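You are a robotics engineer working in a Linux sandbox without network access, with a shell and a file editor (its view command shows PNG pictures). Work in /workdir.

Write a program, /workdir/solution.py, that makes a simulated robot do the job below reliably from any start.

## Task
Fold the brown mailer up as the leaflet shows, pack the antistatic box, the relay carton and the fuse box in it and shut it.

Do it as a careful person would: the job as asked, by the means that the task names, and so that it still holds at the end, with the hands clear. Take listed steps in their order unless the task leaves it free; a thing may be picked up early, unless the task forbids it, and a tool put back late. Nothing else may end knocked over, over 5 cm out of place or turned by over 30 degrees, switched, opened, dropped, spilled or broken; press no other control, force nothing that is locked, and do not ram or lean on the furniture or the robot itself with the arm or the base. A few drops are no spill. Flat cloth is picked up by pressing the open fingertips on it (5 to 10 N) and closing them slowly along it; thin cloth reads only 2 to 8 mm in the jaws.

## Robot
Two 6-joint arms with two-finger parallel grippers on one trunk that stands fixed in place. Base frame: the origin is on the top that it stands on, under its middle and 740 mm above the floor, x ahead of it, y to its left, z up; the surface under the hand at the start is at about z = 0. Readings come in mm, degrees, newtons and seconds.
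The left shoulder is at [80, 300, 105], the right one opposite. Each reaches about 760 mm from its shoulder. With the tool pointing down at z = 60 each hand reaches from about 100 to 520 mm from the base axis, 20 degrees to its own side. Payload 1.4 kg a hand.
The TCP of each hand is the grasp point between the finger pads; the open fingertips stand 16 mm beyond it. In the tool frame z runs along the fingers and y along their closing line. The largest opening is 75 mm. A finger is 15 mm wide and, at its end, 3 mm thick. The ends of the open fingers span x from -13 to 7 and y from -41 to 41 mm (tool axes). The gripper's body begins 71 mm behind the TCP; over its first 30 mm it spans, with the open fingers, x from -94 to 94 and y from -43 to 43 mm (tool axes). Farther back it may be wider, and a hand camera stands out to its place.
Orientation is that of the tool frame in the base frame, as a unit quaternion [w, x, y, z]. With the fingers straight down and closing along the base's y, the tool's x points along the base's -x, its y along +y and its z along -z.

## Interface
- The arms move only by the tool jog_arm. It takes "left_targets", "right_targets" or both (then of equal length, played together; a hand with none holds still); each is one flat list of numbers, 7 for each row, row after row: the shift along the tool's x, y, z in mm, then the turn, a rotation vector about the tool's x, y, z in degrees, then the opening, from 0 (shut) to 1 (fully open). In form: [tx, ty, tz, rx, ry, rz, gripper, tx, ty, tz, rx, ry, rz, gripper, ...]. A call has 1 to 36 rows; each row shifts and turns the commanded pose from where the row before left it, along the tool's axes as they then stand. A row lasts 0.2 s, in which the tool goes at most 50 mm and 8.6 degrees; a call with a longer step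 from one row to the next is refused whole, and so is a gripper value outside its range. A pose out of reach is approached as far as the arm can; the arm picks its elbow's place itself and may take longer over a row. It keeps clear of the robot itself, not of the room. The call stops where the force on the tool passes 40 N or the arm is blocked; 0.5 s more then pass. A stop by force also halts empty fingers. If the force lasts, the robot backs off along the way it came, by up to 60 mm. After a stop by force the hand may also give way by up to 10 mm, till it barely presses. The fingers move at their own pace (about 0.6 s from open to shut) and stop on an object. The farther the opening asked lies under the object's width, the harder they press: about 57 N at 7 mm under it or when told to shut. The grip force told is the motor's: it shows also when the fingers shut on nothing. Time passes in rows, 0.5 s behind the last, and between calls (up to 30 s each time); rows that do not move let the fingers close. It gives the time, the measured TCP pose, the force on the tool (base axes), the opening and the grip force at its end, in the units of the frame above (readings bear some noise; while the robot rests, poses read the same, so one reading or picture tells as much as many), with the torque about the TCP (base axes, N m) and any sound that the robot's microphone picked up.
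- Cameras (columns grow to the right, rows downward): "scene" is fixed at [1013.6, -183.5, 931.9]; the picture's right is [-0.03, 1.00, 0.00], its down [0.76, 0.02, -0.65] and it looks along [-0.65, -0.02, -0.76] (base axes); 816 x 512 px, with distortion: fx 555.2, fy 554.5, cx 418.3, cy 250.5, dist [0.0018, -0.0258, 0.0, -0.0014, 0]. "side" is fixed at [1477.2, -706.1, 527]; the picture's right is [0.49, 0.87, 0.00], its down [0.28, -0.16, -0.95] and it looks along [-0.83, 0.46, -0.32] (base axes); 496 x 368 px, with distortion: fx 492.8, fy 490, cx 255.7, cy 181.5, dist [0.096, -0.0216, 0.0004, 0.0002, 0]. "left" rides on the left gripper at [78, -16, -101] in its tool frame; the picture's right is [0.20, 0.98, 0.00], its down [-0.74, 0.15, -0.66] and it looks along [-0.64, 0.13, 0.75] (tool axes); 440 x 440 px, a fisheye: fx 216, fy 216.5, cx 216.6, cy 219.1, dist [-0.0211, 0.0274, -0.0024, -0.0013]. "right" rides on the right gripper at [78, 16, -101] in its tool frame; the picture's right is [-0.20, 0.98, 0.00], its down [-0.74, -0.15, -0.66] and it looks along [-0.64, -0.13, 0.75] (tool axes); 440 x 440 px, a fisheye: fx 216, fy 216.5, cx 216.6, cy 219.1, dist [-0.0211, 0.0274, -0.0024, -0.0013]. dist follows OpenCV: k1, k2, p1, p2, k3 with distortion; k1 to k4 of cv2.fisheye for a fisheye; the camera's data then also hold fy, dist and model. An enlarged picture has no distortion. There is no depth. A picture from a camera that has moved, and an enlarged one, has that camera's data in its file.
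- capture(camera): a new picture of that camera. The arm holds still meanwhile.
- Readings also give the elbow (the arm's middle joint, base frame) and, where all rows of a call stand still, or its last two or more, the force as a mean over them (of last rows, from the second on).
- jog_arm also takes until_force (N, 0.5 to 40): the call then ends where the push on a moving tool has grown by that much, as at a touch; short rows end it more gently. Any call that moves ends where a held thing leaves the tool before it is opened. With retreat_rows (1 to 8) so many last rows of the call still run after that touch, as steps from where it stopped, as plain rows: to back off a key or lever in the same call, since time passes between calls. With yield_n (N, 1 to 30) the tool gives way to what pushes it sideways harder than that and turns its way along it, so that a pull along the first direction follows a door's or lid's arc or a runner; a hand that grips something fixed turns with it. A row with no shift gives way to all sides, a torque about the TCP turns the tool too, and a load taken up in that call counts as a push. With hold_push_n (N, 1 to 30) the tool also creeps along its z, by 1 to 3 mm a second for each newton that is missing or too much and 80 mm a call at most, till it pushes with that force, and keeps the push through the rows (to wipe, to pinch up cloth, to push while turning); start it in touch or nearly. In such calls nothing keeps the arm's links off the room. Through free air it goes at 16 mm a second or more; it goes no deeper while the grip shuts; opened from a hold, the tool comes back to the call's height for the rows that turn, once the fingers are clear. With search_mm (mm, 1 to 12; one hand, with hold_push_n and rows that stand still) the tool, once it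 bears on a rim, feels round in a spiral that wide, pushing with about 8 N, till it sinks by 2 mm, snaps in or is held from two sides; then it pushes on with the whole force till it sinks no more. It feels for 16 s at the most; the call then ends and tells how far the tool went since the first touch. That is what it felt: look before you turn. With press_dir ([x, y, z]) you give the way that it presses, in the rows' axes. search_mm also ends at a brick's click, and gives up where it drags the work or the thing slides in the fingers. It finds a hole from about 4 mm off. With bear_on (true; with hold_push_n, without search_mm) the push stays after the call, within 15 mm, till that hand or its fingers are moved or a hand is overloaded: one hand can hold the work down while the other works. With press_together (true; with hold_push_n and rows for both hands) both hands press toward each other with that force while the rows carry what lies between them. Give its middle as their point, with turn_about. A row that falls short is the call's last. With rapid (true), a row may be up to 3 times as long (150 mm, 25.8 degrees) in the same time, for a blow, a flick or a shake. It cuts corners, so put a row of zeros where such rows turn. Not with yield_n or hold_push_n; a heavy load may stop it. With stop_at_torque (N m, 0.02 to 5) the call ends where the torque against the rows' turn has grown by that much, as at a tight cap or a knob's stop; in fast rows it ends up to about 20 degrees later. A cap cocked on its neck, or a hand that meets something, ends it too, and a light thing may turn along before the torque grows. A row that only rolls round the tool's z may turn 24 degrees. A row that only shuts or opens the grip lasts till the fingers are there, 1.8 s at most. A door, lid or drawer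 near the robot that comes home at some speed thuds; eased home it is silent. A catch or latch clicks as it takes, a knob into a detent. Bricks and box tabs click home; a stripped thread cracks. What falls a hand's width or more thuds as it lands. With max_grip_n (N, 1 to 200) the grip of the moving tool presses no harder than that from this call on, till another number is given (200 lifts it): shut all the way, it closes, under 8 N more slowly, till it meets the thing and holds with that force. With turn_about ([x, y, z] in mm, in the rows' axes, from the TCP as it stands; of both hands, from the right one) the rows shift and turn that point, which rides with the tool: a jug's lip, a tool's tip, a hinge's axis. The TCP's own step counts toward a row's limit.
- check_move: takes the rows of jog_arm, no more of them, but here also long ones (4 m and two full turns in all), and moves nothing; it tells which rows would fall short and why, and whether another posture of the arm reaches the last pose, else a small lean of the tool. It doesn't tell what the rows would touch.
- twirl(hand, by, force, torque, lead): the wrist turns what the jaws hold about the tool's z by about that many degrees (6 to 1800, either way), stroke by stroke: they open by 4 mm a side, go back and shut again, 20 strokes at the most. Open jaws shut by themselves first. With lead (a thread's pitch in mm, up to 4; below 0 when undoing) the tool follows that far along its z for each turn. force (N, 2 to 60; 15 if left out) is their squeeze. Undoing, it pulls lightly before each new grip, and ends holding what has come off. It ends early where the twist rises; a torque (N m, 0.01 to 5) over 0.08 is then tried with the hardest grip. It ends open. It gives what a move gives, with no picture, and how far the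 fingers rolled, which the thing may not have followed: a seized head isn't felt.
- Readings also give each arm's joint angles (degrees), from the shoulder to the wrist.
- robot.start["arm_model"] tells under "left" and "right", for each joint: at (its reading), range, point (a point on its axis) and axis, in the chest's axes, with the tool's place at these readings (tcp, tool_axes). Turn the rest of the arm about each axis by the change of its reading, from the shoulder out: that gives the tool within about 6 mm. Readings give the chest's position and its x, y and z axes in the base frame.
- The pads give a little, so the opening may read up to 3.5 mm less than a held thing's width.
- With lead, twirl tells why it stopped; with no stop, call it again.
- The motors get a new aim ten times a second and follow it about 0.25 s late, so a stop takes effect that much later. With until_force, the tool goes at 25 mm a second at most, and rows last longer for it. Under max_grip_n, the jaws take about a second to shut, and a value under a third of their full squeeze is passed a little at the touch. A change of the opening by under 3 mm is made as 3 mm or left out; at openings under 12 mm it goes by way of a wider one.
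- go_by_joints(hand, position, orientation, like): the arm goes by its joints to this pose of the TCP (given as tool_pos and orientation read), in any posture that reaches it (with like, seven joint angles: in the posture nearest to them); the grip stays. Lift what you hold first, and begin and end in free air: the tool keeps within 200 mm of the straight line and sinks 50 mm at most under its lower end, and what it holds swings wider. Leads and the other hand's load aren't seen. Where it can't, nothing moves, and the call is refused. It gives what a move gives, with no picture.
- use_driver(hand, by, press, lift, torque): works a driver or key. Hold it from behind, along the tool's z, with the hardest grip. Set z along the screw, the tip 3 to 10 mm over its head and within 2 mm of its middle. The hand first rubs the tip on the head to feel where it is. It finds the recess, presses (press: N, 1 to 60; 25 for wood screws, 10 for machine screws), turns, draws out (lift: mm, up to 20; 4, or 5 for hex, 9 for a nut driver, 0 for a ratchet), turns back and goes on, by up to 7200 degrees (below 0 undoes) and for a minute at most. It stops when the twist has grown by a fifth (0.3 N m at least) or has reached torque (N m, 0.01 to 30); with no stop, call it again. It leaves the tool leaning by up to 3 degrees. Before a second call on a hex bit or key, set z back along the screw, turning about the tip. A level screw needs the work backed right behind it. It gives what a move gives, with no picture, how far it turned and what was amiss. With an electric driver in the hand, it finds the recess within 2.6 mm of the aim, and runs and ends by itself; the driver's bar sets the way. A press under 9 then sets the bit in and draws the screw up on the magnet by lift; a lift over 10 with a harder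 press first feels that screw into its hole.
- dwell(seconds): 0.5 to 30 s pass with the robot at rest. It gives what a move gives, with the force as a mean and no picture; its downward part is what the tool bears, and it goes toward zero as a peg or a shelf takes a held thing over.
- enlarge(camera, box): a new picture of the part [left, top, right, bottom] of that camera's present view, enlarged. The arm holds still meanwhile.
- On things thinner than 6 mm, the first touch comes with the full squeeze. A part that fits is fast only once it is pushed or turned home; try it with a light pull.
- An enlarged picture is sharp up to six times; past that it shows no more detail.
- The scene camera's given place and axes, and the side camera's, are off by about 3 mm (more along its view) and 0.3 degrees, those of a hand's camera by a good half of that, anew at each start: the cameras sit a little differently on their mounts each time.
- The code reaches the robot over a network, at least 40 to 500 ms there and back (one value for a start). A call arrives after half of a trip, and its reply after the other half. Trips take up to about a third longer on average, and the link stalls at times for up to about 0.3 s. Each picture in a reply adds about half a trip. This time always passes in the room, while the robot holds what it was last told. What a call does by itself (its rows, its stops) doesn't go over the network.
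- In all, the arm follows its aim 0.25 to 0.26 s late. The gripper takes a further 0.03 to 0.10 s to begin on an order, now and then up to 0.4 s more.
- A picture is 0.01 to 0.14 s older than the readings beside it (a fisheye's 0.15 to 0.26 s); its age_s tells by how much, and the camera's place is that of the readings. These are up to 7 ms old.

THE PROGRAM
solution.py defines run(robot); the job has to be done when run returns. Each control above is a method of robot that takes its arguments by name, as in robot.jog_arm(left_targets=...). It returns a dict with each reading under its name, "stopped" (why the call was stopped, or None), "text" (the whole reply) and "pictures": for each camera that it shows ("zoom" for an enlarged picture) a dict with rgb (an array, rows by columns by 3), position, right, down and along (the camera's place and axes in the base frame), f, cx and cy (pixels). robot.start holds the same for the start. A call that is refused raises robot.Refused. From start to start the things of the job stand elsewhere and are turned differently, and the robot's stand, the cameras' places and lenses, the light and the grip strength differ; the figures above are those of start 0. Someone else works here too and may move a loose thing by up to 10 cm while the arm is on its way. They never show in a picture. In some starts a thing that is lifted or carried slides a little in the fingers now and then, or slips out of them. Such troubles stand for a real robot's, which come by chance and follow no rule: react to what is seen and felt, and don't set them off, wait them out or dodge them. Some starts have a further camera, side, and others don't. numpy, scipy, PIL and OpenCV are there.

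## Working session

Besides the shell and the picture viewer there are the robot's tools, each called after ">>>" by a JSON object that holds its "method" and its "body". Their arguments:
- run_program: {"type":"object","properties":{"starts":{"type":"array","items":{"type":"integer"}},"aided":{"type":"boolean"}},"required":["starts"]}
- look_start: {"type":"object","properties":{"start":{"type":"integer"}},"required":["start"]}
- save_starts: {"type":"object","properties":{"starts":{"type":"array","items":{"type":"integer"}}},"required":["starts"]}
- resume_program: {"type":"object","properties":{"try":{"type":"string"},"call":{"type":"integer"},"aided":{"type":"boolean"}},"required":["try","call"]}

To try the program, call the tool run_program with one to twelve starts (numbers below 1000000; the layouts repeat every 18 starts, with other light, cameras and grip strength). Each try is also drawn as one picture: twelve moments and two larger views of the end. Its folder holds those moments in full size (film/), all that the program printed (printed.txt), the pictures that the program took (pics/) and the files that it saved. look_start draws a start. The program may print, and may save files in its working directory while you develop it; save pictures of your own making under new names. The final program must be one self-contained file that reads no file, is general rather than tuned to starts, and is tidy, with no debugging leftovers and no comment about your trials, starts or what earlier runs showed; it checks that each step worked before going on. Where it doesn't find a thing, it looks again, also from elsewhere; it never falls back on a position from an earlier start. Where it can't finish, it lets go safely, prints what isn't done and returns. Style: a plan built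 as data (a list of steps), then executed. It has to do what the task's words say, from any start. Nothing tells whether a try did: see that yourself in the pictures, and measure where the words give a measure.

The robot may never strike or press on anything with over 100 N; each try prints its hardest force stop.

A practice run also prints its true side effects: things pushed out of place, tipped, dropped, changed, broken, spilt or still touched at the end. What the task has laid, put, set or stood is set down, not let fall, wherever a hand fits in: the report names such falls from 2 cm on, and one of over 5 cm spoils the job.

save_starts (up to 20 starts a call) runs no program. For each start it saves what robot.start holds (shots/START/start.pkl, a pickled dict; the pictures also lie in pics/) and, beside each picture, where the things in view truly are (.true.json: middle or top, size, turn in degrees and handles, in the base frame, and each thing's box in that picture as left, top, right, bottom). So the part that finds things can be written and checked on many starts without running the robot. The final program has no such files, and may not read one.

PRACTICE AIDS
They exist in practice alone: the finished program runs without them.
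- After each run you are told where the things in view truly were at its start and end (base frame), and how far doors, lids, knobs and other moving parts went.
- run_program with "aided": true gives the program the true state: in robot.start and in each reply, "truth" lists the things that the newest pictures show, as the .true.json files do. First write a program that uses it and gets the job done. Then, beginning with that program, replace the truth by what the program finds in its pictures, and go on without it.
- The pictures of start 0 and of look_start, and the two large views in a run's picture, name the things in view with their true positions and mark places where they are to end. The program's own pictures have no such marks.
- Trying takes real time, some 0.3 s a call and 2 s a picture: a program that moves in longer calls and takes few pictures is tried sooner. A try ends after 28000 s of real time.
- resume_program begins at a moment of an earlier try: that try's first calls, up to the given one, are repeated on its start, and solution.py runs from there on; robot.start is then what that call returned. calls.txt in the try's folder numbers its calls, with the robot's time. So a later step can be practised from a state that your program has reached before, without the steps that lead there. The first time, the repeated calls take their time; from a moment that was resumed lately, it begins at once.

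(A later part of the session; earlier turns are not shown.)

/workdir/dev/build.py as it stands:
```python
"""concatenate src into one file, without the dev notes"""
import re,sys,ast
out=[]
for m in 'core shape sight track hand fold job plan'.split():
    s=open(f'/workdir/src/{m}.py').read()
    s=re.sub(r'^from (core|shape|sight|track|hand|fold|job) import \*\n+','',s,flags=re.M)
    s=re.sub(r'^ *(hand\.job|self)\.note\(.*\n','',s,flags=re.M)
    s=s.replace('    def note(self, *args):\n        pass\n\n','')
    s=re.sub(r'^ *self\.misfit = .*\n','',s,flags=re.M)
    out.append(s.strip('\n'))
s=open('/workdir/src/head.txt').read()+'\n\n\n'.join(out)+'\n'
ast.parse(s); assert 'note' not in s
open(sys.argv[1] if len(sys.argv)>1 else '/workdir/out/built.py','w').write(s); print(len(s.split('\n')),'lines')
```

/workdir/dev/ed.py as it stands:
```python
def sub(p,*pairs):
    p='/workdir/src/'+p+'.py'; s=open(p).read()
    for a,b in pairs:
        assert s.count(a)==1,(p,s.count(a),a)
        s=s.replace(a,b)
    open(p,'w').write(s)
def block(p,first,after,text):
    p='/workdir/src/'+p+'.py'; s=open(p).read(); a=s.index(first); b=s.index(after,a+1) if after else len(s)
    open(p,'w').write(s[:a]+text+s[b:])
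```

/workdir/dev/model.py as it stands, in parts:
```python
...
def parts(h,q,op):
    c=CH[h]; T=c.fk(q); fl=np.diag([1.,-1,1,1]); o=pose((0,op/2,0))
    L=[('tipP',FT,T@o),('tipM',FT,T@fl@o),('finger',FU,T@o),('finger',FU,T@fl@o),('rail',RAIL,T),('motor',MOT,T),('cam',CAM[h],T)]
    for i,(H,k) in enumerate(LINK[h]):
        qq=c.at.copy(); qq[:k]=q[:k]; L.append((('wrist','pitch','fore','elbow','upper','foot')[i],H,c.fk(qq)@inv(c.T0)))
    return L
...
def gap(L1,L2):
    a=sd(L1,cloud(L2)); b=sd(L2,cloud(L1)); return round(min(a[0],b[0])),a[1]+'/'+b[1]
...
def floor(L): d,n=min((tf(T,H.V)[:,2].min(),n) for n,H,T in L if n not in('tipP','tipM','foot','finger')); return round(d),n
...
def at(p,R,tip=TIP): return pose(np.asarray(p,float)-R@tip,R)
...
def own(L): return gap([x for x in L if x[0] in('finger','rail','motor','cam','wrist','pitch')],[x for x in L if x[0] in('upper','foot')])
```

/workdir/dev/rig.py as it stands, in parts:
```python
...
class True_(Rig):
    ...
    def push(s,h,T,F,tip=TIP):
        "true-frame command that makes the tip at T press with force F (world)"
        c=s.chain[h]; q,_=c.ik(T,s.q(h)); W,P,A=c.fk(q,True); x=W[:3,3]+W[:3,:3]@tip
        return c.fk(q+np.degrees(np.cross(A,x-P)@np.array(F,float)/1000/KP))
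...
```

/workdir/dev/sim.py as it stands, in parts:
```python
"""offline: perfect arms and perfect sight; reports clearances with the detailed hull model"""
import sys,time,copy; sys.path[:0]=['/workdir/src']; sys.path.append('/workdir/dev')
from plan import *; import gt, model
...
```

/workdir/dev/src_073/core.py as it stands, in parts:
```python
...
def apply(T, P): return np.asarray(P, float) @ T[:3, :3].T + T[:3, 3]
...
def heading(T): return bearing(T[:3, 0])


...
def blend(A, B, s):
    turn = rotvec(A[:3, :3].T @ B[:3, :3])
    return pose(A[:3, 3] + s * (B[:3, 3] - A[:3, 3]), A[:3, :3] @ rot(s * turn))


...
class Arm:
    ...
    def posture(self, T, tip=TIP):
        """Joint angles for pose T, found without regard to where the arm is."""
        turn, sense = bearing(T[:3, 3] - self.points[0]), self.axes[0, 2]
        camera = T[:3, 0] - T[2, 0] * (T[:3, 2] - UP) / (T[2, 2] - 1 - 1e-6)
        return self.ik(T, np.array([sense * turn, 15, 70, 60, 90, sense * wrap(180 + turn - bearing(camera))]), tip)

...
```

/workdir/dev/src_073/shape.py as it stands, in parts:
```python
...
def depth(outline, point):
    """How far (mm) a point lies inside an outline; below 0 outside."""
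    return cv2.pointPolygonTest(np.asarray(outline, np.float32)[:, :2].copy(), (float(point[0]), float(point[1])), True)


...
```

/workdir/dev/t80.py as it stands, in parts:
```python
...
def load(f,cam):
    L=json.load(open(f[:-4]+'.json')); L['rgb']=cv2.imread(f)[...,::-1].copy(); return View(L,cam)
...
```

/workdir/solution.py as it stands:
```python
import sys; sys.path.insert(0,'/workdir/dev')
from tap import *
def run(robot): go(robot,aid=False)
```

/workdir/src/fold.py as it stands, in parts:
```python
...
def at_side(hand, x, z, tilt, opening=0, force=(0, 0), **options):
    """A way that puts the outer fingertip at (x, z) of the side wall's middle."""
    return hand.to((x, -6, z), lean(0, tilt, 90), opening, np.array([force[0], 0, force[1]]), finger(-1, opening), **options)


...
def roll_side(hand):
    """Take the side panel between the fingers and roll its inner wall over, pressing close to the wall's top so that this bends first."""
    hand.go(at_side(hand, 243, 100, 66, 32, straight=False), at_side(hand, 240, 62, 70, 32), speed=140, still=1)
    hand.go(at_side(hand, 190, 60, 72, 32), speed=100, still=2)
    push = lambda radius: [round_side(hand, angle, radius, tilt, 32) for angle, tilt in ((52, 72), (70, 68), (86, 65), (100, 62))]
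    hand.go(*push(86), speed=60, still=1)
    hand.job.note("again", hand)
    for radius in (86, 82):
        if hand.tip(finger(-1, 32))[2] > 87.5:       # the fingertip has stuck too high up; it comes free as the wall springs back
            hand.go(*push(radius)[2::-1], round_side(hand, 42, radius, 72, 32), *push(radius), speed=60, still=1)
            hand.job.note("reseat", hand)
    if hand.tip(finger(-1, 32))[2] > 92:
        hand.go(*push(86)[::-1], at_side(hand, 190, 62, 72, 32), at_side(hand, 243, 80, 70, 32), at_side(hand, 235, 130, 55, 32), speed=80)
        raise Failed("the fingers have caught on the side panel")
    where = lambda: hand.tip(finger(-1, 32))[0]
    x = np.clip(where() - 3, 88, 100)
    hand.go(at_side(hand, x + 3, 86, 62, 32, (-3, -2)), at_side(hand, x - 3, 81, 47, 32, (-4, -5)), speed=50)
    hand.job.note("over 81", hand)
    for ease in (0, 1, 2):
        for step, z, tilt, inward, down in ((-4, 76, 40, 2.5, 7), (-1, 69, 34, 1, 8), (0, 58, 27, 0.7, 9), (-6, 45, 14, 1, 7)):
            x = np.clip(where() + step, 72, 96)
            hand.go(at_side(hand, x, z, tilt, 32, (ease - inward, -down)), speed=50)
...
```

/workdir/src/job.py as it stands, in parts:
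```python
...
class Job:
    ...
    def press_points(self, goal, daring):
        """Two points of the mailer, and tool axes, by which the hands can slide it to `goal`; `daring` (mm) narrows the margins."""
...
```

```bash
cd /workdir && export OMP_NUM_THREADS=1 OPENBLAS_NUM_THREADS=1 && python3 - <<'E'
import sys; sys.path.insert(0,'/workdir/dev')
from ed import *
sub('fold',('''    hand.go(at_side(hand, 243, 100, 66, 32, straight=False), at_side(hand, 240, 62, 70, 32), speed=140, still=1)
    hand.go(at_side(hand, 190, 60, 72, 32), speed=100, still=2)
''','''    beside = [at_side(hand, 245, 102, 58, 32, straight=False), at_side(hand, 240, 62, 57, 32), at_side(hand, 192, 60, 67, 32)]
    hand.go(*beside[:2], speed=140, still=1)
    hand.go(beside[2], speed=100, still=2)
'''),
('''        hand.go(*push(86)[::-1], at_side(hand, 190, 62, 72, 32), at_side(hand, 243, 80, 70, 32), at_side(hand, 235, 130, 55, 32), speed=80)
''','''        hand.go(*push(86)[::-1], *beside[::-1], speed=80)
'''))
E
(timeout 500 python3 dev/sim.py 1 13 18 > out/s1.txt 2>&1 & timeout 500 python3 dev/sim.py 4 13 18 > out/s4.txt 2>&1; wait); for f in out/s1.txt out/s4.txt; do awk '/^(13|18|19|20|21) /{p=1} /^(14) /{p=0} p' $f | grep -v -E "over|in\]|shut|down|top"| cut -c1-200; done; for s in 95 99; do awk '/^#1 /,/^#2 /' runs/073_start$s/out.txt | cut -c1-250; done;  awk '/^#0 /,/^#1 /' runs/073_start100/out.txt | cut -c1-250
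```

```text
  [228 wall pinch] l  card(-2, finger/front)@5/10
  [231 wall held] r  card(-13, rail/inner-)@13/13
  [329 ] l  card(-13, rail/inner+)@13/13
  [205 wall pinch] r  card(-2, finger/front)@5/10
  [208 wall held] l  card(-13, rail/inner+)@13/13
  [306 ] r  card(-13, rail/inner-)@13/13
#1 slide the blank in front of the robot c73 t=115
  NOTE c76 stopped in row 16 (left hand): the force on the tool passed its limit at 40 N (the readings are from after the stop); the commanded pose is now the measured one
   . slide [  30 -105    3] [-120   75    3] [ 48.5 -10.6   0. ] [ 1.  -3.6  0. ] z [np.float64(-1.0), np.float64(3.0)] c77 N15/7  (-34.4,-51.0,-23.0)
   . slide [  30 -105    3] [-120   75    3] [ 31. -14.   0.] [ 1.1 -3.3  0. ] z [np.float64(-3.0), np.float64(3.0)] c78 N19/8  (-34.4,-51.0,-23.0)
   . slide [  30 -105    3] [-120   75    3] [  7.1 -15.3   0. ] [ 1.2 -3.2  0. ] z [np.float64(-4.0), np.float64(3.0)] c79 N19/8  (-34.4,-51.0,-23.0)
 look5 0.91 t=140 M=(285,-107,144) moved(14.5,54.9,23.2) err(-2.6,0.6,-0.7)
   . slide [ 90 -45   3] [-120   75    3] [16.3 -4.3  0. ] [-1.8  2.5 -0. ] z [np.float64(2.0), np.float64(3.0)] c89 N11/9  (-38.2,-84.6,-35.3)
   . slide [ 90 -45   3] [-120   75    3] [-0.4 -3.1  0. ] [-0.5 -2.6 -0. ] z [np.float64(1.0), np.float64(3.0)] c90 N12/7  (-43.5,-91.0,-39.3)
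   . slide [ 90 -45   3] [-120   75    3] [-0.2 -2.5  0. ] [-1.  -2.2 -0. ] z [np.float64(2.0), np.float64(3.0)] c91 N12/11  (-44.3,-91.6,-39.3)
 look6 0.90 t=161 M=(376,-61,104) moved(7.0,7.7,4.9) err(-1.6,-0.1,0.1)
   . slide [150 -15   3] [-150   45    3] [17.8 -4.3  0. ] [-1.  -0.5 -0. ] z [np.float64(2.0), np.float64(3.0)] c100 N11/12  (-0.4,-3.6,-2.1)
   . slide [150 -15   3] [-150   45    3] [ 4.6 -3.4  0. ] [ 1.2 -0.1  0. ] z [np.float64(1.0), np.float64(3.0)] c101 N11/11  (-3.5,-7.9,-5.1)
   . slide [150 -15   3] [-150   45    3] [ 1.  -2.6  0. ] [1.6 0.4 0. ] z [np.float64(1.0), np.float64(3.0)] c102 N13/9  (-4.8,-8.7,-5.1)
 look7 0.92 t=179 M=(386,-65,99) moved(0.5,1.1,0.4) err(-1.5,-0.7,-0.6)
#2 measure it there c108 t=179
#1 slide the blank in front of the robot c55 t=106
  NOTE c58 stopped in row 7 (left hand): the force on the tool passed its limit at 40 N (the readings are from after the stop); the commanded pose is now the measured one
slide the blank in front of the robot: the arm stopped: stopped in row 7 (left hand): the force on the tool passed its limit at 40 N (the readings are from after the stop); the commanded pose is now the measured one
 look4 0.88 t=133 M=(297,28,127) moved(-20.3,-0.7,-3.3) err(-0.4,-0.7,-0.3)
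   . slide [ 90 -45   3] [-210   15    3] [ 15.9 -10.6   0. ] [-3.4 -2.3  0. ] z [np.float64(5.0), np.float64(2.0)] c76 N12/7  (-100.8,-10.9,-19.7)
   . slide [ 90 -45   3] [-210   15    3] [-0.7 -0.5  0. ] [-1.9  5.2  0. ] z [np.float64(5.0), np.float64(2.0)] c77 N11/11  (-110.9,-15.7,-22.7)
   . slide [ 90 -45   3] [-210   15    3] [-0.3  0.3  0. ] [-1.7  4.5  0. ] z [np.float64(5.0), np.float64(2.0)] c78 N13/9  (-111.7,-15.1,-22.7)
 look5 0.88 t=157 M=(379,-51,105) moved(11.7,4.6,6.3) err(0.1,-1.7,0.4)
   . slide [150 -15   3] [-150   45    3] [14.3 -7.1  0. ] [-4.2 -2.7  0. ] z [np.float64(4.0), np.float64(3.0)] c88 N11/11  (-9.1,-1.0,-3.4)
   . slide [150 -15   3] [-150   45    3] [ 2.1 -2.   0. ] [-0.5  1.1  0. ] z [np.float64(4.0), np.float64(3.0)] c89 N12/11  (-15.0,-3.5,-6.4)
 look6 0.91 t=176 M=(388,-64,99) moved(0.7,-0.5,1.1) err(0.6,-2.2,0.6)
#2 measure it there c95 t=176
#0 set the things aside c19 t=28
  spot antis right 1 242,-125,9,-152,0 (1.1,-3.9,-0.1)
set the things aside: the antistatic box is not in the fingers
  spot antis right 1 277,-191,9,-155,0 (2.7,-4.4,0.1)
  spot antis right 1 277,-191,9,-155,0 (0.5,-3.1,0.4)
  spot relay right 1 389,-13,9,56,0 (-0.6,-2.4,0.1)
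  spot fuse  right 1 422,-124,9,-157,0 (-1.2,-3.4,0.2)
#1 slide the blank in front of the robot c99 t=140
```

```bash
cd /workdir && sed -n 268,302p src/job.py; grep -B8 -A4 "c427 stopped" runs/073_start101/out.txt | cut -c1-200;  grep -B3 -A4 "c389 stopped" runs/073_start103/out.txt | cut -c1-200
```

```text
        self.lanes = ()

    def press_points(self, goal, daring):
        """Two points of the mailer, and tool axes, by which the hands can slide it to `goal`; `daring` (mm) narrows the margins."""
        path = [blend(self.M, goal, s) for s in (0, 0.25, 0.5, 0.75, 1)]
        flat = self.angles["back"] < 30
        points = [(x, y, 3) for x in range(-210, 211, 30) for y in range(-105, 300, 30) if depth(BLANK, (x, y)) > 27] if flat else \
                 [(hand.sign * x, y, z) for hand in self.hands.values() for x, y, z in
                  ([(93, -45, 72), (93, -25, 72)] if self.angles["outer" + hand.side] > 60 else
                   [(85, 0, 3), (125, 0, 3), (140, 0, 3), (85, -25, 3), (140, -35, 3)])]
        points = np.reshape([p for p in points if all(depth(self.table, q) > 12 - daring / 4 and np.linalg.norm(q) > 170 - daring
                                                      for q in (apply(M, p) for M in path))], (-1, 3))
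        tracks, usable = np.array([apply(M, points) for M in path]), {}
        for h in HANDS:
            radius = np.linalg.norm((tracks - self.rig.arm[h].points[0])[..., :2], axis=-1)
            usable[h] = np.flatnonzero((radius.min(0) > 235 - 1.5 * daring) & (radius.max(0) < 500 + daring))
        score = lambda i, j: min((tracks[:, i, 1] - tracks[:, j, 1]).min(), 290) - 0.3 * np.linalg.norm((points[i] + points[j]) / 2 - (0, 20, 3))
        for pair in sorted(((i, j) for i in usable["left"] for j in usable["right"]), key=lambda pair: -score(*pair))[:15]:
            if (tracks[:, pair[0], 1] - tracks[:, pair[1], 1]).min() < 165 - daring / 2:
                continue
            choice = {}
            for h, i, s in zip(HANDS, pair, (1, -1)):
                arm = self.rig.arm[h]
                out = (tracks[:, i] - arm.points[0])[:, :2]
                tilt = np.interp(np.linalg.norm(out, axis=1).max(), (300, 500), (8, 25))
                R = lean(bearing(-out[2]), tilt, bearing(-out[2])) if flat else lean(90 * s, 62 if points[i, 2] > 60 else 20, 98 * s)
                if all(arm.solve(at(p, R), 50 - daring / 2) is not None for p in tracks[::2, i]):
                    choice[h] = (points[i], R)
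            if len(choice) == 2:
                return choice
        return None

    def slide(self, stage):
        """Press on the mailer with both hands and slide it to the place of this stage, or as far as they can."""
        for daring, share in product((0, 40), (1, 0.7, 0.45, 0.25)):
   . again c419 r(107,-8,72) e(6,-2,2) o31.9 g0 F114.6,-7.8,58.2/99.7,-8.2,86.5 N19/4 I-=25 t-=9 BE-=90 O-=90 W-=0 FE-=90 t+=80 I+=99 B=88 L=-17 (0.1,2.0,0.0)
   . reseat c420 r(107,-7,72) e(5,-1,1) o31.9 g0 F114.1,-7.3,57.7/99.3,-7.7,86.0 N19/6 I-=26 t-=10 BE-=90 O-=90 W-=0 FE-=90 t+=80 I+=99 B=88 L=-17 (0.1,2.0,0.0)
   . over 81 c421 r(107,-9,71) e(2,-3,3) o32.0 g1 F117.5,-8.5,59.0/95.7,-8.6,82.5 N19/7 I-=34 t-=18 BE-=90 O-=90 W-=0 FE-=90 t+=80 I+=99 B=88 L=-17 (0.1,2.0,0.0)
   . over 76 c422 r(105,-9,67) e(1,-3,3) o32.2 g2 F117.5,-9.1,56.9/92.8,-8.9,77.7 N19/7 I-=35 t-=36 BE-=90 O-=90 W-=0 FE-=90 t+=80 I+=99 B=88 L=-17 (0.1,2.0,0.0)
   . over 69 c423 r(106,-9,59) e(0,-3,0) o32.2 g1 F118.9,-9.4,50.3/92.2,-9.1,68.2 N20/4 I-=34 t-=74 BE-=90 O-=88 W-=0 FE-=90 t+=80 I+=99 B=88 L=-17 (0.1,2.0,0.0)
   . over 58 c424 r(106,-9,51) e(-1,-3,1) o32.2 g2 F120.2,-9.6,43.7/91.6,-9.2,58.5 N19/7 I-=35 t-=98 BE-=90 O-=89 W-=0 FE-=90 t+=80 I+=99 B=88 L=-17 (0.1,2.0,0.0)
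   . over 45 c425 r(98,-9,39) e(-4,-3,-2) o32.0 g1 F113.2,-8.9,34.4/82.3,-8.8,42.7 N20/4 I-=46 t-=98 BE-=90 O-=89 W-=0 FE-=90 t+=80 I+=99 B=88 L=-17 (0.1,2.0,0.0)
   . in c426 r(93,-8,17) e(-15,-2,-3) o32.2 g1 F108.9,-8.1,17.6/76.8,-8.2,16.1 N19/7 I-=60 t-=98 BE-=90 O-=89 W-=0 FE-=90 t+=80 I+=99 B=88 L=-17 (0.1,2.0,0.0)
  NOTE c427 stopped in row 3 (left hand): the force on the tool passed its limit at 40 N (the readings are from after the stop); the commanded pose is now the measured one
   . shut c429 r(100,-11,19) e(-5,-5,-7) o8.3 g59 N16/5 I-=111 t-=69 BE-=90 O-=90 W-=0 FE-=90 t+=80 I+=99 B=88 L=-17 (5.1,1.1,0.0)
  NOTE c431 heard: click, click
   . down c431 r(100,-11,13) e(-5,-5,1) o9.2 g16 N16/23 I-=99 t-=81 BE-=90 O-=90 W-=0 FE-=90 t+=80 I+=99 B=88 L=-17 (5.1,1.1,0.0)
 look22 0.84 t=786 M=(373,-37,89) moved(4.7,-1.3,0.4) err(-0.4,-2.4,0.4) F=90[89] B=92[89] O-=90[90] I-=95[99]
   . over 58 c386 r(104,-9,49) e(-3,-3,-1) o32.4 g2 F118.4,-8.8,41.2/89.7,-8.5,56.1 N21/5 FE-=90 I-=38 BE-=90 t-=99 O-=90 t+=81 I+=99 L=-21 T=0 W+=5 (0.0,2.4,-0.2)
   . over 45 c387 r(95,-7,36) e(-4,-1,-5) o32.2 g0 F110.7,-7.0,32.0/79.5,-6.6,40.2 N20/4 FE-=90 I-=46 BE-=90 t-=98 O-=89 t+=81 I+=99 L=-21 T=0 W+=5 (0.0,2.4,-0.2)
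   . in c388 r(93,-7,17) e(-12,-1,-2) o32.2 g1 F109.4,-7.3,18.4/77.3,-7.3,16.5 N20/8 FE-=90 I-=60 BE-=90 t-=98 O-=89 t+=81 I+=99 L=-21 T=0 W+=5 (0.0,2.4,-0.2)
  NOTE c389 stopped in row 4 (left hand): the force on the tool passed its limit at 40 N (the readings are from after the stop); the commanded pose is now the measured one
   . shut c391 r(100,-9,20) e(-5,-3,-6) o8.3 g50 N17/4 FE-=90 I-=116 BE-=90 t-=64 O-=90 t+=81 I+=99 L=-21 T=0 W+=5 (4.0,2.4,0.8)
  NOTE c393 heard: click, click
   . down c393 r(101,-9,13) e(-5,-3,1) o9.0 g19 N16/24 FE-=90 I-=100 BE-=90 t-=81 O-=90 t+=81 I+=99 L=-21 T=0 W+=5 (4.0,2.4,0.8)
 look21 0.86 t=718 M=(370,-35,90) moved(4.7,-0.5,0.5) err(-0.4,-2.9,-0.3) F=90[89] B=91[89] O-=90[90] I-=95[99]
```

```bash
cd /workdir && export OMP_NUM_THREADS=1 OPENBLAS_NUM_THREADS=1 && cat > dev/t92.py <<'E'
import sys; sys.path.insert(0,'/workdir/dev')
from tap import *
import model
j=pickle.load(open(f'/workdir/runs/{sys.argv[1]}/step01.pkl','rb'))
print(j.table, j.M[:2,3],heading(j.M))
for daring, share in product((0, 40), (1, 0.7, 0.45, 0.25)):
    goal = blend(j.M, j.places[0], 1.1 * share); c=j.press_points(goal,daring)
    if c: break
print(daring,share,{h:c[h][0] for h in c})
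for s in np.linspace(0,1,6):
    M=blend(j.M,goal,s); P={}
    for h in HANDS:
        a=j.rig.arm[h]; T=at(apply(M,c[h][0]),c[h][1]); q=a.posture(T); P[h]=model.parts(h,q,0)
        print(h[0],apply(M,c[h][0]),q,round(depth(j.table,apply(M,c[h][0]))),model.floor(P[h]),model.own(P[h]),end=' | ')
    print(model.gap(P['left'],P['right']+model.MAST))
E
python3 dev/t92.py 073_start99; sed -n 55,62p runs/073_start99/calls.txt; ls runs/073_start99/film; grep -l "slide the blank in front of the robot: the arm" runs/0[67]*/out.txt; for f in runs/06[5-9]*/out.txt runs/07*/out.txt; do awk -v f=$f '/^#/{n=$1} /passed its limit/{print f,n,substr($0,1,50)}' $f; done
```

```text
[[-578.   34.]
 [ 306. -850.]
 [ 826. -330.]
 [ -58.  554.]] [283.4  42.6] 130.78149364929925
0 1 {'left': array([ 90, -45,   3]), 'right': array([-210,   15,    3])}
l [258.7 140.2   3. ] [ 39.  -10.7 139.6  28.6  90.8   2. ] 69 (67, 'cam') (47, 'cam/upper') | r [ 409.2 -126.2    3. ] [26.6 24.  99.2 41.5 93.5 12.6] 151 (80, 'rail') (137, 'cam/upper') | (124, 'tipM/finger')
l [294.2 118.8   3. ] [ 37.8  -1.3 131.3  27.5  90.3   0.8] 59 (67, 'cam') (80, 'cam/upper') | r [ 410.  -164.3    3. ] [ 21.3  21.  103.6  39.9  92.1   7.5] 177 (80, 'rail') (131, 'cam/upper') | (121, 'tipM/finger')
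l [329.8  95.9   3. ] [ 37.1   7.7 121.8  28.1  90.1   0.2] 50 (67, 'cam') (110, 'cam/foot') | r [ 409.2 -199.6    3. ] [ 16.1  18.5 107.   38.9  90.7   2.4] 202 (80, 'rail') (130, 'cam/upper') | (126, 'rail/finger')
l [365.4  71.4   3. ] [ 36.8  16.4 111.   30.2  90.   -0.1] 42 (67, 'cam') (137, 'cam/upper') | r [ 407.1 -231.7    3. ] [ 11.1  16.6 109.6  38.2  89.3  -2.4] 227 (80, 'rail') (124, 'cam/upper') | (128, 'rail/finger')
l [400.9  45.3   3. ] [36.8 25.3 98.6 33.7 89.9 -0.2] 35 (67, 'cam') (161, 'wrist/upper') | r [ 404.2 -260.6    3. ] [  6.4  15.1 111.5  37.9  88.1  -6.9] 249 (80, 'rail') (116, 'cam/upper') | (127, 'rail/finger')
l [435.9  17.6   3. ] [36.9 34.7 83.9 38.9 90.  -0. ] 30 (67, 'cam') (161, 'wrist/upper') | r [ 400.8 -286.3    3. ] [  2.1  14.1 112.8  37.8  86.9 -11. ] 270 (80, 'rail') (114, 'cam/upper') | (139, 'rail/finger')
55 106.2 s jog_arm
56 110.8 s jog_arm
57 113.2 s jog_arm
58 115.5 s jog_arm
59 116.6 s jog_arm
60 118.5 s jog_arm
61 119.8 s jog_arm
62 120.8 s jog_arm
00_0s.png
01_34s.png
02_86s.png
03_140s.png
04_200s.png
05_322s.png
06_456s.png
07_597s.png
08_736s.png
09_912s.png
10_1123s.png
11_1363s.png
runs/061_start13/out.txt
runs/073_start99/out.txt
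runs/065_start18/out.txt #12   NOTE c278 stopped in row 6 (right hand): the for
runs/065_start18/out.txt #12 roll a side wall over and lock it: the arm stopped
runs/065_start18/out.txt #12   NOTE c306 stopped in row 1 (right hand): the for
runs/065_start18/out.txt #12 roll a side wall over and lock it: the arm stopped
runs/065_start19/out.txt #12   NOTE c325 stopped in row 5 (left hand): the forc
runs/065_start19/out.txt #12 roll a side wall over and lock it: the arm stopped
runs/065_start19/out.txt #12   NOTE c372 stopped in row 1 (left hand): the forc
runs/065_start19/out.txt #12 roll a side wall over and lock it: the arm stopped
runs/065_start20/out.txt #3   NOTE c105 stopped in row 1 (left hand): the forc
runs/065_start20/out.txt #3 pry up a lid wing: the arm stopped: stopped in row
runs/065_start22/out.txt #12   NOTE c332 stopped in row 5 (right hand): the for
runs/065_start22/out.txt #12 roll a side wall over and lock it: the arm stopped
runs/065_start22/out.txt #12   NOTE c368 stopped in row 3 (right hand): the for
runs/065_start22/out.txt #12 roll a side wall over and lock it: the arm stopped
runs/065_start23/out.txt #12   NOTE c328 stopped in row 6 (right hand): the for
runs/065_start23/out.txt #12 roll a side wall over and lock it: the arm stopped
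runs/065_start23/out.txt #12   NOTE c371 stopped in row 3 (right hand): the for
runs/065_start23/out.txt #12 roll a side wall over and lock it: the arm stopped
runs/065_start24/out.txt #23   NOTE c679 stopped in row 8 (left hand): the forc
runs/065_start24/out.txt #23 roll a side wall over and lock it: the arm stopped
runs/065_start24/out.txt #23   NOTE c697 stopped in row 2 (left hand): the forc
runs/065_start24/out.txt #23 roll a side wall over and lock it: the arm stopped
runs/065_start24/out.txt #23   NOTE c711 stopped in row 18 (left hand): the for
runs/065_start24/out.txt #23 roll a side wall over and lock it: the arm stopped
runs/065_start26/out.txt #6   NOTE c160 stopped in row 3 (right hand): the for
runs/065_start26/out.txt #6 pry up the front wall: the arm stopped: stopped in
runs/065_start27/out.txt #3   NOTE c95 stopped in row 1 (right hand): the forc
runs/065_start27/out.txt #3 pry up a lid wing: the arm stopped: stopped in row
runs/065_start27/out.txt #12   NOTE c314 stopped in row 18 (right hand): the fo
runs/065_start27/out.txt #12 roll a side wall over and lock it: the arm stopped
runs/065_start27/out.txt #12   NOTE c366 stopped in row 6 (right hand): the for
runs/065_start27/out.txt #12 roll a side wall over and lock it: the arm stopped
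runs/065_start28/out.txt #12   NOTE c331 stopped in row 6 (left hand): the forc
runs/065_start28/out.txt #12 fold a back ear in: the arm stopped: stopped in ro
runs/065_start28/out.txt #12   NOTE c386 stopped in row 5 (left hand): the forc
runs/065_start28/out.txt #12 roll a side wall over and lock it: the arm stopped
runs/065_start28/out.txt #12   NOTE c463 stopped in row 1 (left hand): the forc
runs/065_start28/out.txt #12 roll a side wall over and lock it: the arm stopped
runs/065_start29/out.txt #6   NOTE c214 stopped in row 3 (right hand): the for
runs/065_start29/out.txt #6 pry up the front wall: the arm stopped: stopped in
runs/066_start30/out.txt #3   NOTE c114 stopped in row 1 (left hand): the forc
runs/066_start32/out.txt #13   NOTE c399 stopped in row 1 (right hand): the for
runs/066_start32/out.txt #13   NOTE c439 stopped in row 1 (right hand): the for
runs/066_start39/out.txt #1   NOTE c69 stopped in row 16 (right hand): the for
runs/067_start44/out.txt #18   NOTE c417 stopped in row 1 (left hand): the forc
runs/067_start45/out.txt #0   NOTE c52 stopped in row 6 (right hand): the forc
runs/067_start45/out.txt #20   NOTE c466 stopped in row 6 (right hand): the for
runs/069_start56/out.txt #3   NOTE c99 stopped in row 7 (left hand): the force
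runs/069_start57/out.txt #1   NOTE c74 stopped in row 22 (right hand): the for
runs/070_start62/out.txt #6   NOTE c217 stopped in row 2 (right hand): the for
runs/070_start69/out.txt #0   NOTE c53 stopped in row 2 (right hand): the forc
runs/070_start69/out.txt #0 set the things aside: the arm stopped: stopped in 
runs/072_start88/out.txt #3   NOTE c117 stopped in row 1 (left hand): the forc
runs/072_start91/out.txt #3   NOTE c119 stopped in row 1 (left hand): the forc
runs/073_start101/out.txt #18   NOTE c427 stopped in row 3 (left hand): the forc
runs/073_start103/out.txt #18   NOTE c389 stopped in row 4 (left hand): the forc
runs/073_start95/out.txt #1   NOTE c76 stopped in row 16 (left hand): the forc
runs/073_start97/out.txt #13   NOTE c349 head pan, tilt: [8.4, 65.4] / stopped 
runs/073_start99/out.txt #1   NOTE c58 stopped in row 7 (left hand): the force
runs/073_start99/out.txt #1 slide the blank in front of the robot: the arm sto
```

```bash
cd /workdir; export OMP_NUM_THREADS=1 OPENBLAS_NUM_THREADS=1; ls; wc -l src/*; (timeout 500 python3 dev/sim.py 1 99 99; timeout 200 python3 dev/sim.py 4 99 99) 2>&1 | tail -20
```

```text
dev
out
pics
runs
shots
solution.py
src
start0
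      0 src/__pycache__
    317 src/core.py
    384 src/fold.py
     85 src/hand.py
      6 src/head.txt
    491 src/job.py
    101 src/plan.py
     88 src/shape.py
    295 src/sight.py
    214 src/track.py
   1981 totalwc: src/__pycache__: Is a directory
```

```bash
cd /workdir; cp -r src dev/src_074; python3 dev/build.py solution.py; wc solution.py; python3 -m pyflakes solution.py 2>&1 | head; python3 -c "import solution"; sed -n 1,420p solution.py
```

```text
1930 lines
  1929  13137 102041 solution.py
python3.13: No module named pyflakes
"""Fold the flat mailer into a box, pack three things in it and shut it.

The cameras and the arms' true joint angles are calibrated on the flat blank. A plan of steps is then carried out;
after each step the mailer's pose and creases are measured again, and a step that hasn't worked is repeated.
Lengths are in mm, angles in degrees, forces in newtons.
"""
import re
from functools import partial
from itertools import product
import numpy as np, cv2
from scipy.spatial.transform import Rotation
from scipy.optimize import least_squares
from scipy.ndimage import gaussian_filter1d

HANDS = ("left", "right")
UP = np.array([0.0, 0.0, 1.0])
TIP = np.array([1.5, 0.0, 16.0])             # end of the shut fingers, tool axes
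JOINTS = [0, 1, 3, 4, 5, 6]                  # the readings that belong to real joints
STIFFNESS = np.array([80, 80, 80, 10, 10, 10.0])       # N m / rad
STICTION = np.array([0.16, 0.17, 0.25, 0.24, 0.22, 0.18])   # degrees that a joint trails
MARGIN = np.array([[2, 56, 20, 2, 9, 2.0], [2, 2, 2, 2, 9, 2.0]])     # degrees kept from the joints' ends
TRUNK = [(0 * UP, 70 * UP, 55), (0 * UP, 700 * UP, 25)]


def sin(a): return np.sin(np.radians(a))
def cos(a): return np.cos(np.radians(a))
def unit(v): return np.asarray(v, float) / np.linalg.norm(v)
def wrap(a): return (a + 180) % 360 - 180
def rot(v): return cv2.Rodrigues(np.radians(np.asarray(v, float)))[0]
def rotvec(R): return np.degrees(Rotation.from_matrix(R).as_rotvec())
def apply(T, P): return np.asarray(P, float) @ T[:3, :3].T + T[:3, 3]
def inv(T): return pose(-T[:3, :3].T @ T[:3, 3], T[:3, :3].T)
def place(x, y, yaw): return pose((x, y, 0), rot([0, 0, yaw]))
def bearing(v): return np.degrees(np.arctan2(v[1], v[0]))
def heading(T): return bearing(T[:3, 0])


def pose(p=(0, 0, 0), R=None):
    T = np.eye(4)
    T[:3, 3] = p
    if R is not None:
        T[:3, :3] = R
    return T


def blend(A, B, s):
    turn = rotvec(A[:3, :3].T @ B[:3, :3])
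    return pose(A[:3, 3] + s * (B[:3, 3] - A[:3, 3]), A[:3, :3] @ rot(s * turn))


def axes(z, x):
    z = unit(z)
    x = unit(np.asarray(x, float) - np.dot(x, z) * z)
    return np.c_[x, np.cross(z, x), z]


def lean(toward, tilt, camera):
    """Tool axes: fingers down, camera at azimuth `camera`, then the wrist tilted to azimuth `toward`."""
    return rot(np.array([-sin(toward), cos(toward), 0]) * tilt) @ axes(-UP, (cos(camera), sin(camera), 0))


def at(p, R, tip=TIP):
    """The tool pose with axes R that puts the tool's point `tip` at p."""
    return pose(np.asarray(p, float) - R @ tip, R)


def to_segment(points, a, b):
    """Distances of points from the segment a-b."""
    share = np.clip((points - a) @ (b - a) / ((b - a) @ (b - a) + 1e-9), 0, 1)
    return np.linalg.norm(points - a - share[..., None] * (b - a), axis=-1)


class Failed(Exception):
    """A step did not work."""


class Way:
    """A point of a path: true tool pose, opening (mm), and a force to be put on the point `tip`."""

    def __init__(self, T=None, grip=None, force=None, tip=TIP, straight=True):
        self.T, self.grip, self.force, self.tip, self.straight = T, grip, force, tip, straight


class Arm:
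    def __init__(self, name, model, reading):
        self.name = name
        self.zero = np.array(model["at"])[JOINTS]
        self.limits = np.array(model["range"], float)[JOINTS]
        self.points = np.array(model["point"])[JOINTS] + [0, 0, 105]
        self.axes = np.array([unit(a) for a in np.array(model["axis"])[JOINTS]])
        u, _, v = np.linalg.svd(np.array(model["tool_axes"]).T)
        self.tool = pose(np.array(model["tcp"]) + [0, 0, 105], u @ v)
        self.offset = np.zeros(6)            # true joint angles less the readings
        self.trim = np.zeros(6)
        self.read(reading)
        self.grip = min(75.0, self.opening)
        self.restart()
        self.adrift = False

    def read(self, r):
        w, x, y, z = r[self.name + "_orientation"]
        self.measured = pose(r[self.name + "_tool_pos"], Rotation.from_quat([x, y, z, w]).as_matrix())
        self.q = np.array(r[self.name + "_joint angles"])[JOINTS]
        self.opening = r[self.name + "_opening"]
        self.squeeze = r[self.name + "_finger_force"]

    def restart(self):
        """The robot has dropped its aim and goes on from where it stands."""
        self.command, self.adrift = self.measured, True
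        self.goal, self.bend, self.drag = self.q + self.offset, np.zeros(6), np.zeros(6)

    def recover(self):
        """At rest in free air: after a stop, learn from where the arm stands what the robot now aims at."""
        if self.adrift:
            self.command = self.fk(self.q + self.drag) @ inv(self.fk(self.q)) @ self.measured
            self.trim, self.adrift = np.zeros(6), False

    def correct(self, offset):
        self.goal, self.offset = self.goal - self.offset + offset, offset

    def chain(self, q):
        R, t, points, turn_axes = np.eye(3), np.zeros(3), [], []
        for p, a, angle in zip(self.points, self.axes, q - self.zero):
            points.append(R @ p + t)
            turn_axes.append(R @ a)
            Q = rot(a * angle)
            t, R = t + R @ (p - Q @ p), R @ Q
        return pose(t, R) @ self.tool, np.array(points), np.array(turn_axes)

    def fk(self, q):
        return self.chain(q)[0]

    def ik(self, T, q=None, tip=TIP):
        """True joint angles for pose T; at a joint's end the tip's place goes before the tool's turn."""
        low, high = self.limits[:, 0] + self.offset + MARGIN[0], self.limits[:, 1] + self.offset - MARGIN[1]
        q = np.clip(self.goal if q is None else q, low, high)
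        for _ in range(60):
            F, P, A = self.chain(q)
            x = apply(F, tip)
            error = np.r_[apply(T, tip) - x, 40 * np.radians(rotvec(T[:3, :3] @ F[:3, :3].T))]
            J = np.vstack([np.cross(A, x - P).T, 40 * A.T])
            for _ in range(2):
                step = np.degrees(np.linalg.solve(J.T @ J + 4 * np.eye(6), J.T @ error))
                held = ((q <= low) & (step < 0)) | ((q >= high) & (step > 0))
                if not held.any():
                    break
                J[:, held] = 0
            q = np.clip(q + step * min(1, 20 / (np.abs(step).max() + 1e-9)), low, high)
            if np.abs(step).max() < 0.005:
                break
        return q

    def links(self, q):
        """The arm as capsules (end, end, radius): foot, upper arm, then forearm, wrist and gripper."""
        T, P, A = self.chain(q)
        side = 18 if self.name == "right" else -18
        gripper = [((-44, 0, -95), (-44, 0, -150), 33), ((-78, -48, -78), (-78, 48, -78), 20), ((-10, -48, -78), (-10, 48, -78), 20),
                   ((86, side, -110), (-15, 0, -135), 18), ((86, side, -102), (86, side, -116), 22)]
        return [(P[0] * (1, 1, 0), P[0] * (1, 1, 0) + 110 * UP, 52), (P[1], P[2], 36), (P[2], P[3], 42),
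                (P[4] - 55 * A[4], P[4] + 35 * A[4], 36)] + [(apply(T, a), apply(T, b), r) for a, b, r in gripper]

    def clearance(self, q):
        """How far (mm) wrist and gripper keep from the arm's own foot and upper arm and from the trunk."""
        links = self.links(q)
        points = np.array([(a, (a + b) / 2, b) for a, b, _ in links[3:]])
        radii = np.array([[r] for _, _, r in links[3:]])
        return min((to_segment(points, a, b) - radii - r).min() for a, b, r in links[:2] + TRUNK)

    def miss(self, q, T):
        """How far joint angles q leave the tool from pose T, in millimetres and degrees together."""
        D = inv(T) @ self.fk(q)
        return np.linalg.norm(apply(D, TIP) - TIP) + np.linalg.norm(rotvec(D[:3, :3]))

    def posture(self, T, tip=TIP):
        """Joint angles for pose T, found without regard to where the arm is."""
        turn, sense = bearing(T[:3, 3] - self.points[0]), self.axes[0, 2]
        camera = T[:3, 0] - T[2, 0] * (T[:3, 2] - UP) / (T[2, 2] - 1 - 1e-6)
        return self.ik(T, np.array([sense * turn, 15, 70, 60, 90, sense * wrap(180 + turn - bearing(camera))]), tip)

    def solve(self, T, clear=22):
        """Joint angles that reach T clear of the robot itself; None if there are none."""
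        q = self.posture(T)
        return q if self.miss(q, T) < 1.5 and self.clearance(q) > clear else None

    def true(self):
        return self.fk(self.q + self.offset) @ inv(self.fk(self.q)) @ self.measured

    def tip(self, tip=TIP):
        return apply(self.true(), tip)

    def yielding(self, q, force, tip):
        """How far the soft joints give when the point `tip` presses with `force`."""
        if force is None:
            return np.zeros(6)
        T, P, A = self.chain(q)
        return np.degrees(np.cross(A, apply(T, tip) - P) @ np.asarray(force, float) / 1000 / STIFFNESS)

    def pull(self, gain, limit):
        """Trim the aim by a share of what the joints lag."""
        self.trim = np.clip(self.trim + gain * (self.goal - self.offset - self.q), -limit, limit)

    def aim(self):
        """What the arm was last told: true joint angles, their give under the force wanted, and the opening."""
        return self.goal, self.bend, self.grip

    def leg(self, aim, way):
        """The stretch from `aim` to `way`: a function of 0..1 that gives aims."""
        first, start, grip = aim
        knots, end = [first], start
        if way.T is not None and way.straight:
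            shift, A = pose(way.tip), self.fk(first)
            count = int(max(np.linalg.norm(way.T[:3, 3] - A[:3, 3]) / 25, np.linalg.norm(rotvec(A[:3, :3].T @ way.T[:3, :3])) / 12)) + 1
            for i in range(1, count + 1):
                knots.append(self.ik(blend(A @ shift, way.T @ shift, i / count) @ inv(shift), knots[-1], way.tip))
        elif way.T is not None:
            last = min((self.ik(way.T, first, way.tip), self.posture(way.T, way.tip)), key=lambda q: self.miss(q, way.T))
            heights = [apply(self.fk(q), TIP)[2] for q in (first, last)]
            for s in np.linspace(0, 1, 7)[1:]:
                q = first + s * (last - first)
                sag = np.interp(s, (0, 1), heights) - apply(self.fk(q), TIP)[2]
                knots.append(self.ik(pose(sag * UP) @ self.fk(q), q) if sag > 1 else q)
        if way.T is not None or way.force is not None:
            end = self.yielding(knots[-1], way.force, way.tip)
        places, grip = np.linspace(0, 1, len(knots)), grip if way.grip is None else way.grip
        return lambda s: (np.array([np.interp(s, places, joint) for joint in np.transpose(knots)]), start + s * (end - start), grip)

    def row(self, q, bend, grip):
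        """The jog row that takes the arm on to the true joint angles q, allowing for give and friction."""
        self.drag = np.clip(self.drag + 0.5 * (q - self.goal), -STICTION, STICTION)
        self.goal, self.bend, self.grip = q, bend, grip
        target = q + bend + self.drag + self.trim - self.offset
        target = self.fk(np.clip(target, self.limits[:, 0] + 0.5, self.limits[:, 1] - 0.5))
        step = inv(self.command) @ target
        step = blend(np.eye(4), step, 1 / max(1, np.linalg.norm(step[:3, 3]) / 49, np.linalg.norm(rotvec(step[:3, :3])) / 8.5))
        self.command = self.command @ step
        return [*step[:3, 3], *rotvec(step[:3, :3]), grip / 75]


class Rig:
    """Moves the two arms through true poses."""

    def __init__(self, robot):
        self.robot, self.heard = robot, ""
        self.arm = {h: Arm(h, robot.start["arm_model"][h], robot.start) for h in HANDS}

    def move(self, speed=200, turn=36, still=0, squeeze=None, **paths):
        """Lead each named hand along its list of Ways, both in step, then wait `still` rows.

        The move is taken up again where card has sprung out of the fingers, and more gently where a press was too hard."""
        aims = self.aims(paths, speed, turn, still)
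        for _ in range(6):
            stopped, aims = self.play(aims, squeeze)
            if not stopped:
                return
            hard = [h for h in HANDS if re.search(rf"\({h} hand\): the (force|arm was blocked)", stopped) and np.abs(aims[h][0][1]).max() > 2.5]
            if not hard and "left the tool" not in stopped:
                break
            for h, arm in self.arm.items():
                rest = [(q, bend * (0.75 if h in hard else 1), grip) for q, bend, grip in aims[h]]
                q, bend, grip = rest[0]
                aims[h] = [(arm.goal + s * (q - arm.goal), s * bend, grip) for s in (0.2, 0.4, 0.6, 0.8)] + rest
        raise Failed("the arm stopped: " + stopped)

    def aims(self, paths, speed, turn, still):
        """For each hand, its aims at every row of the move."""
        aims, marks = {h: [self.arm[h].aim()] for h in paths}, np.linspace(0, 1, 25)
        for i in range(max(map(len, paths.values()))):
            legs = {h: self.arm[h].leg(aims[h][-1], path[i] if i < len(path) else Way()) for h, path in paths.items()}
            time = np.full(24, 1e-3)
            for h, leg in legs.items():
                angles = [sum(leg(s)[:2]) for s in marks]
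                poses = [self.arm[h].fk(q) for q in angles]
                steps = [inv(A) @ B for A, B in zip(poses, poses[1:])]
                time = np.max([time, [np.linalg.norm(D[:3, 3]) / speed for D in steps],
                               [np.linalg.norm(rotvec(D[:3, :3])) / turn for D in steps],
                               np.abs(np.diff(angles, axis=0)).max(1) / 70], axis=0)
            time = np.r_[0, np.cumsum(time)]
            for s in np.interp(np.linspace(0, time[-1], int(np.ceil(time[-1] / 0.19)) + 1)[1:], time, marks):
                for h, leg in legs.items():
                    aims[h].append(leg(s))
        return {h: each[1:] + each[-1:] * still for h, each in aims.items()}

    def play(self, aims, squeeze):
        """Send the aims as rows. Returns why the robot stopped, if it did, and both hands' aims from there on."""
        count = max(map(len, aims.values()))
        for first in range(0, count, 36):
            before = {h: (self.arm[h].command, *self.arm[h].aim()) for h in aims}
            options = {h + "_targets": [float(x) for aim in each[first:first + 36] for x in self.arm[h].row(*aim)] for h, each in aims.items()}
            if squeeze is not None:
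                options["max_grip_n"] = squeeze
            try:
                reply = self.robot.jog_arm(**options)
            except self.robot.Refused as refusal:
                for h, state in before.items():
                    self.arm[h].command, self.arm[h].goal, self.arm[h].bend, self.arm[h].grip = state
                raise Failed(f"the move was refused: {refusal}")
            for arm in self.arm.values():
                arm.read(reply)
            self.heard += reply["text"].partition("heard:")[2].partition("\n")[0]
            if reply["stopped"]:
                row = re.search(r"row (\d+)", reply["stopped"])
                done = min(first + (int(row[1]) - 1 if row else 0), count - 1)
                rest = {h: aims.get(h, [arm.aim()] * count)[done:] for h, arm in self.arm.items()}
                for arm in self.arm.values():
                    arm.restart()
                return reply["stopped"], rest
            for h, short in re.findall(r"(left|right) hand out of reach.*?short by (\d+)", reply["text"]):
                self.arm[h].adrift = True
                if int(short) > 8:
                    raise Failed(f"the {h} hand can't reach")
        return None, {}

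    def settle(self, *hands, within=1.2):
        """In free air: trim the aim until the hands stand where they should."""
        for h in hands:
            self.arm[h].recover()
        for _ in range(3):
            off = [h for h in hands if np.linalg.norm(self.arm[h].tip() - apply(self.arm[h].fk(self.arm[h].goal), TIP)) > within]
            if not off:
                return
            for h in off:
                self.arm[h].pull(0.8, 1)
            self.move(still=1, **{h: [Way()] for h in off})


# ---------------------------------------------------------------- the mailer
# Its frame: X along the base, +Y toward the lid. A panel is (parent, point on its hinge, way out, outline).

def arc(x, y, radius, first, last, count):
    return [(x + radius * cos(a), y + radius * sin(a)) for a in np.linspace(first, last, count)]


def disc(x, y, radius):
    return np.array(arc(x, y, radius, 0, 330, 12))


def mirrored(points, flip):
    points = np.array(points, float)
    return np.vstack([points, points[::-1] * flip])


PANELS = {
    "base": (None, None, None, mirrored([(108.3, -66.6), (108.3, 66.6)], (-1, 1))),
    "front": ("base", (0, -66.6), (0, -1), mirrored([*arc(0, -134, 11, 60, 0, 2), (105, -134), (105, -66.6)], (-1, 1))),
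    "back": ("base", (0, 66.6), (0, 1), mirrored([(105, 66.6), (105, 134.6)], (-1, 1))),
    "lid": ("back", (0, 134.6), (0, 1), mirrored([(97, 134.6), (97, 263.5)], (-1, 1))),
    "tuck": ("lid", (0, 263.5), (0, 1), mirrored([(92.8, 263.5), *arc(70.8, 303.5, 22, 0, 90, 4)], (-1, 1))),
}
for s, k in ((1, "+"), (-1, "-")):
    for name, parent, hinge, outline in (
            ("outer", "base", 108.3, mirrored([(108.3, 68), (176.3, 68)], (1, -1))),
            ("top", "outer" + k, 176.3, mirrored([(176.3, 63.6), (183, 63.6)], (1, -1))),
            ("inner", "top" + k, 183, mirrored([(183, 63.6), (248, 60)], (1, -1))),
            ("front ear", "front", 105, [(105, -69.5), (105, -132.5), (142, -130), (166, -117), (166, -70)]),
            ("back ear", "back", 105, [(105, 69.5), (105, 132.5), (142, 130), (166, 117), (166, 70)]),
            ("wing", "lid", 97, [(97, 135), (112, 140), (124, 148), (140, 165), (155.4, 190), (155.4, 236), (97, 257)])):
        PANELS[name + k] = (parent, (s * hinge, 0), (s, 0), np.array(outline, float) * (s, 1))

BLANK = mirrored([*arc(0, -134, 11, 90, 0, 4), (105, -134), (105, -132.5), (142, -130), (166, -117), (166, -73),
                  (163, -69.5), (176.3, -68), (176.3, -63.6), (248, -60), (248, -46.5), (250, -45), (250, -25),
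                  (248, -23), (248, 23), (250, 25), (250, 45), (248, 46.5), (248, 60), (176.3, 63.6), (176.3, 68),
                  (163, 69.5), (166, 73), (166, 117), (142, 130), (105, 132.5), (105, 134.6), (100, 136), (112, 140),
                  (124, 148), (140, 165), (155.4, 190), (155.4, 236), (97, 257), (97, 263.3), (92.8, 263.3),
                  *arc(70.8, 303.5, 22, 0, 90, 5)], (-1, 1))


def frame(panel, angles):
    """Takes a panel's points on the flat blank to where they are with the creases at `angles`."""
    parent, hinge, out, _ = PANELS[panel]
    if parent is None:
        return np.eye(4)
    p, R = np.array([*hinge, 1.5]), rot(np.array([out[1], -out[0], 0]) * angles.get(panel, 0))
    return frame(parent, angles) @ pose(p - R @ p, R)


def lifted(points, z=0.0):
    return np.c_[points, np.zeros(len(points)) + z]


def depth(outline, point):
    """How far (mm) a point lies inside an outline; below 0 outside."""
    return cv2.pointPolygonTest(np.asarray(outline, np.float32)[:, :2].copy(), (float(point[0]), float(point[1])), True)


def along(outline, step):
    """Points along an anticlockwise outline, with their outward normals."""
    points, normals = [], []
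    for a, b in zip(outline, np.roll(outline, -1, 0)):
        length = np.linalg.norm(b - a)
        if length >= 8:
            t, count = (b - a) / length, max(1, int((length - 3) / step))
            points += [a + (1.5 + (i + 0.5) / count * (length - 3)) * t for i in range(count)]
            normals += [(t[1], -t[0])] * count
    return np.array(points), np.array(normals)


class Item:
    def __init__(self, name, size, tint):
        self.name, self.size, self.tint = name, np.array(size, float), np.array(tint)
        self.corners = np.array([(x, y, z) for z in (0, 1) for x, y in ((.5, .5), (-.5, .5), (-.5, -.5), (.5, -.5))]) * size
        self.T = None

    def outline(self, T=None):
        return apply(self.T if T is None else T, self.corners[:4])[:, :2]


CARD_TINT = np.array([0.092, -0.073])        # tints are (log red/green, log blue/green), less the table's
ITEMS = {"antistatic box": ((105, 54, 18), (0.30, 0.26)),
         "relay carton": ((70, 45, 18), (-0.50, 0.65)),
         "fuse box": ((56, 36, 17), (0.07, -0.72))}


# ---------------------------------------------------------------- seeing

class View:
    """A picture, and the place T of the camera that took it."""

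    def __init__(self, picture, camera):
        self.lens, self.camera = picture, camera
        self.given = self.T = pose(picture["position"], np.c_[picture["right"], picture["down"], picture["along"]])
```

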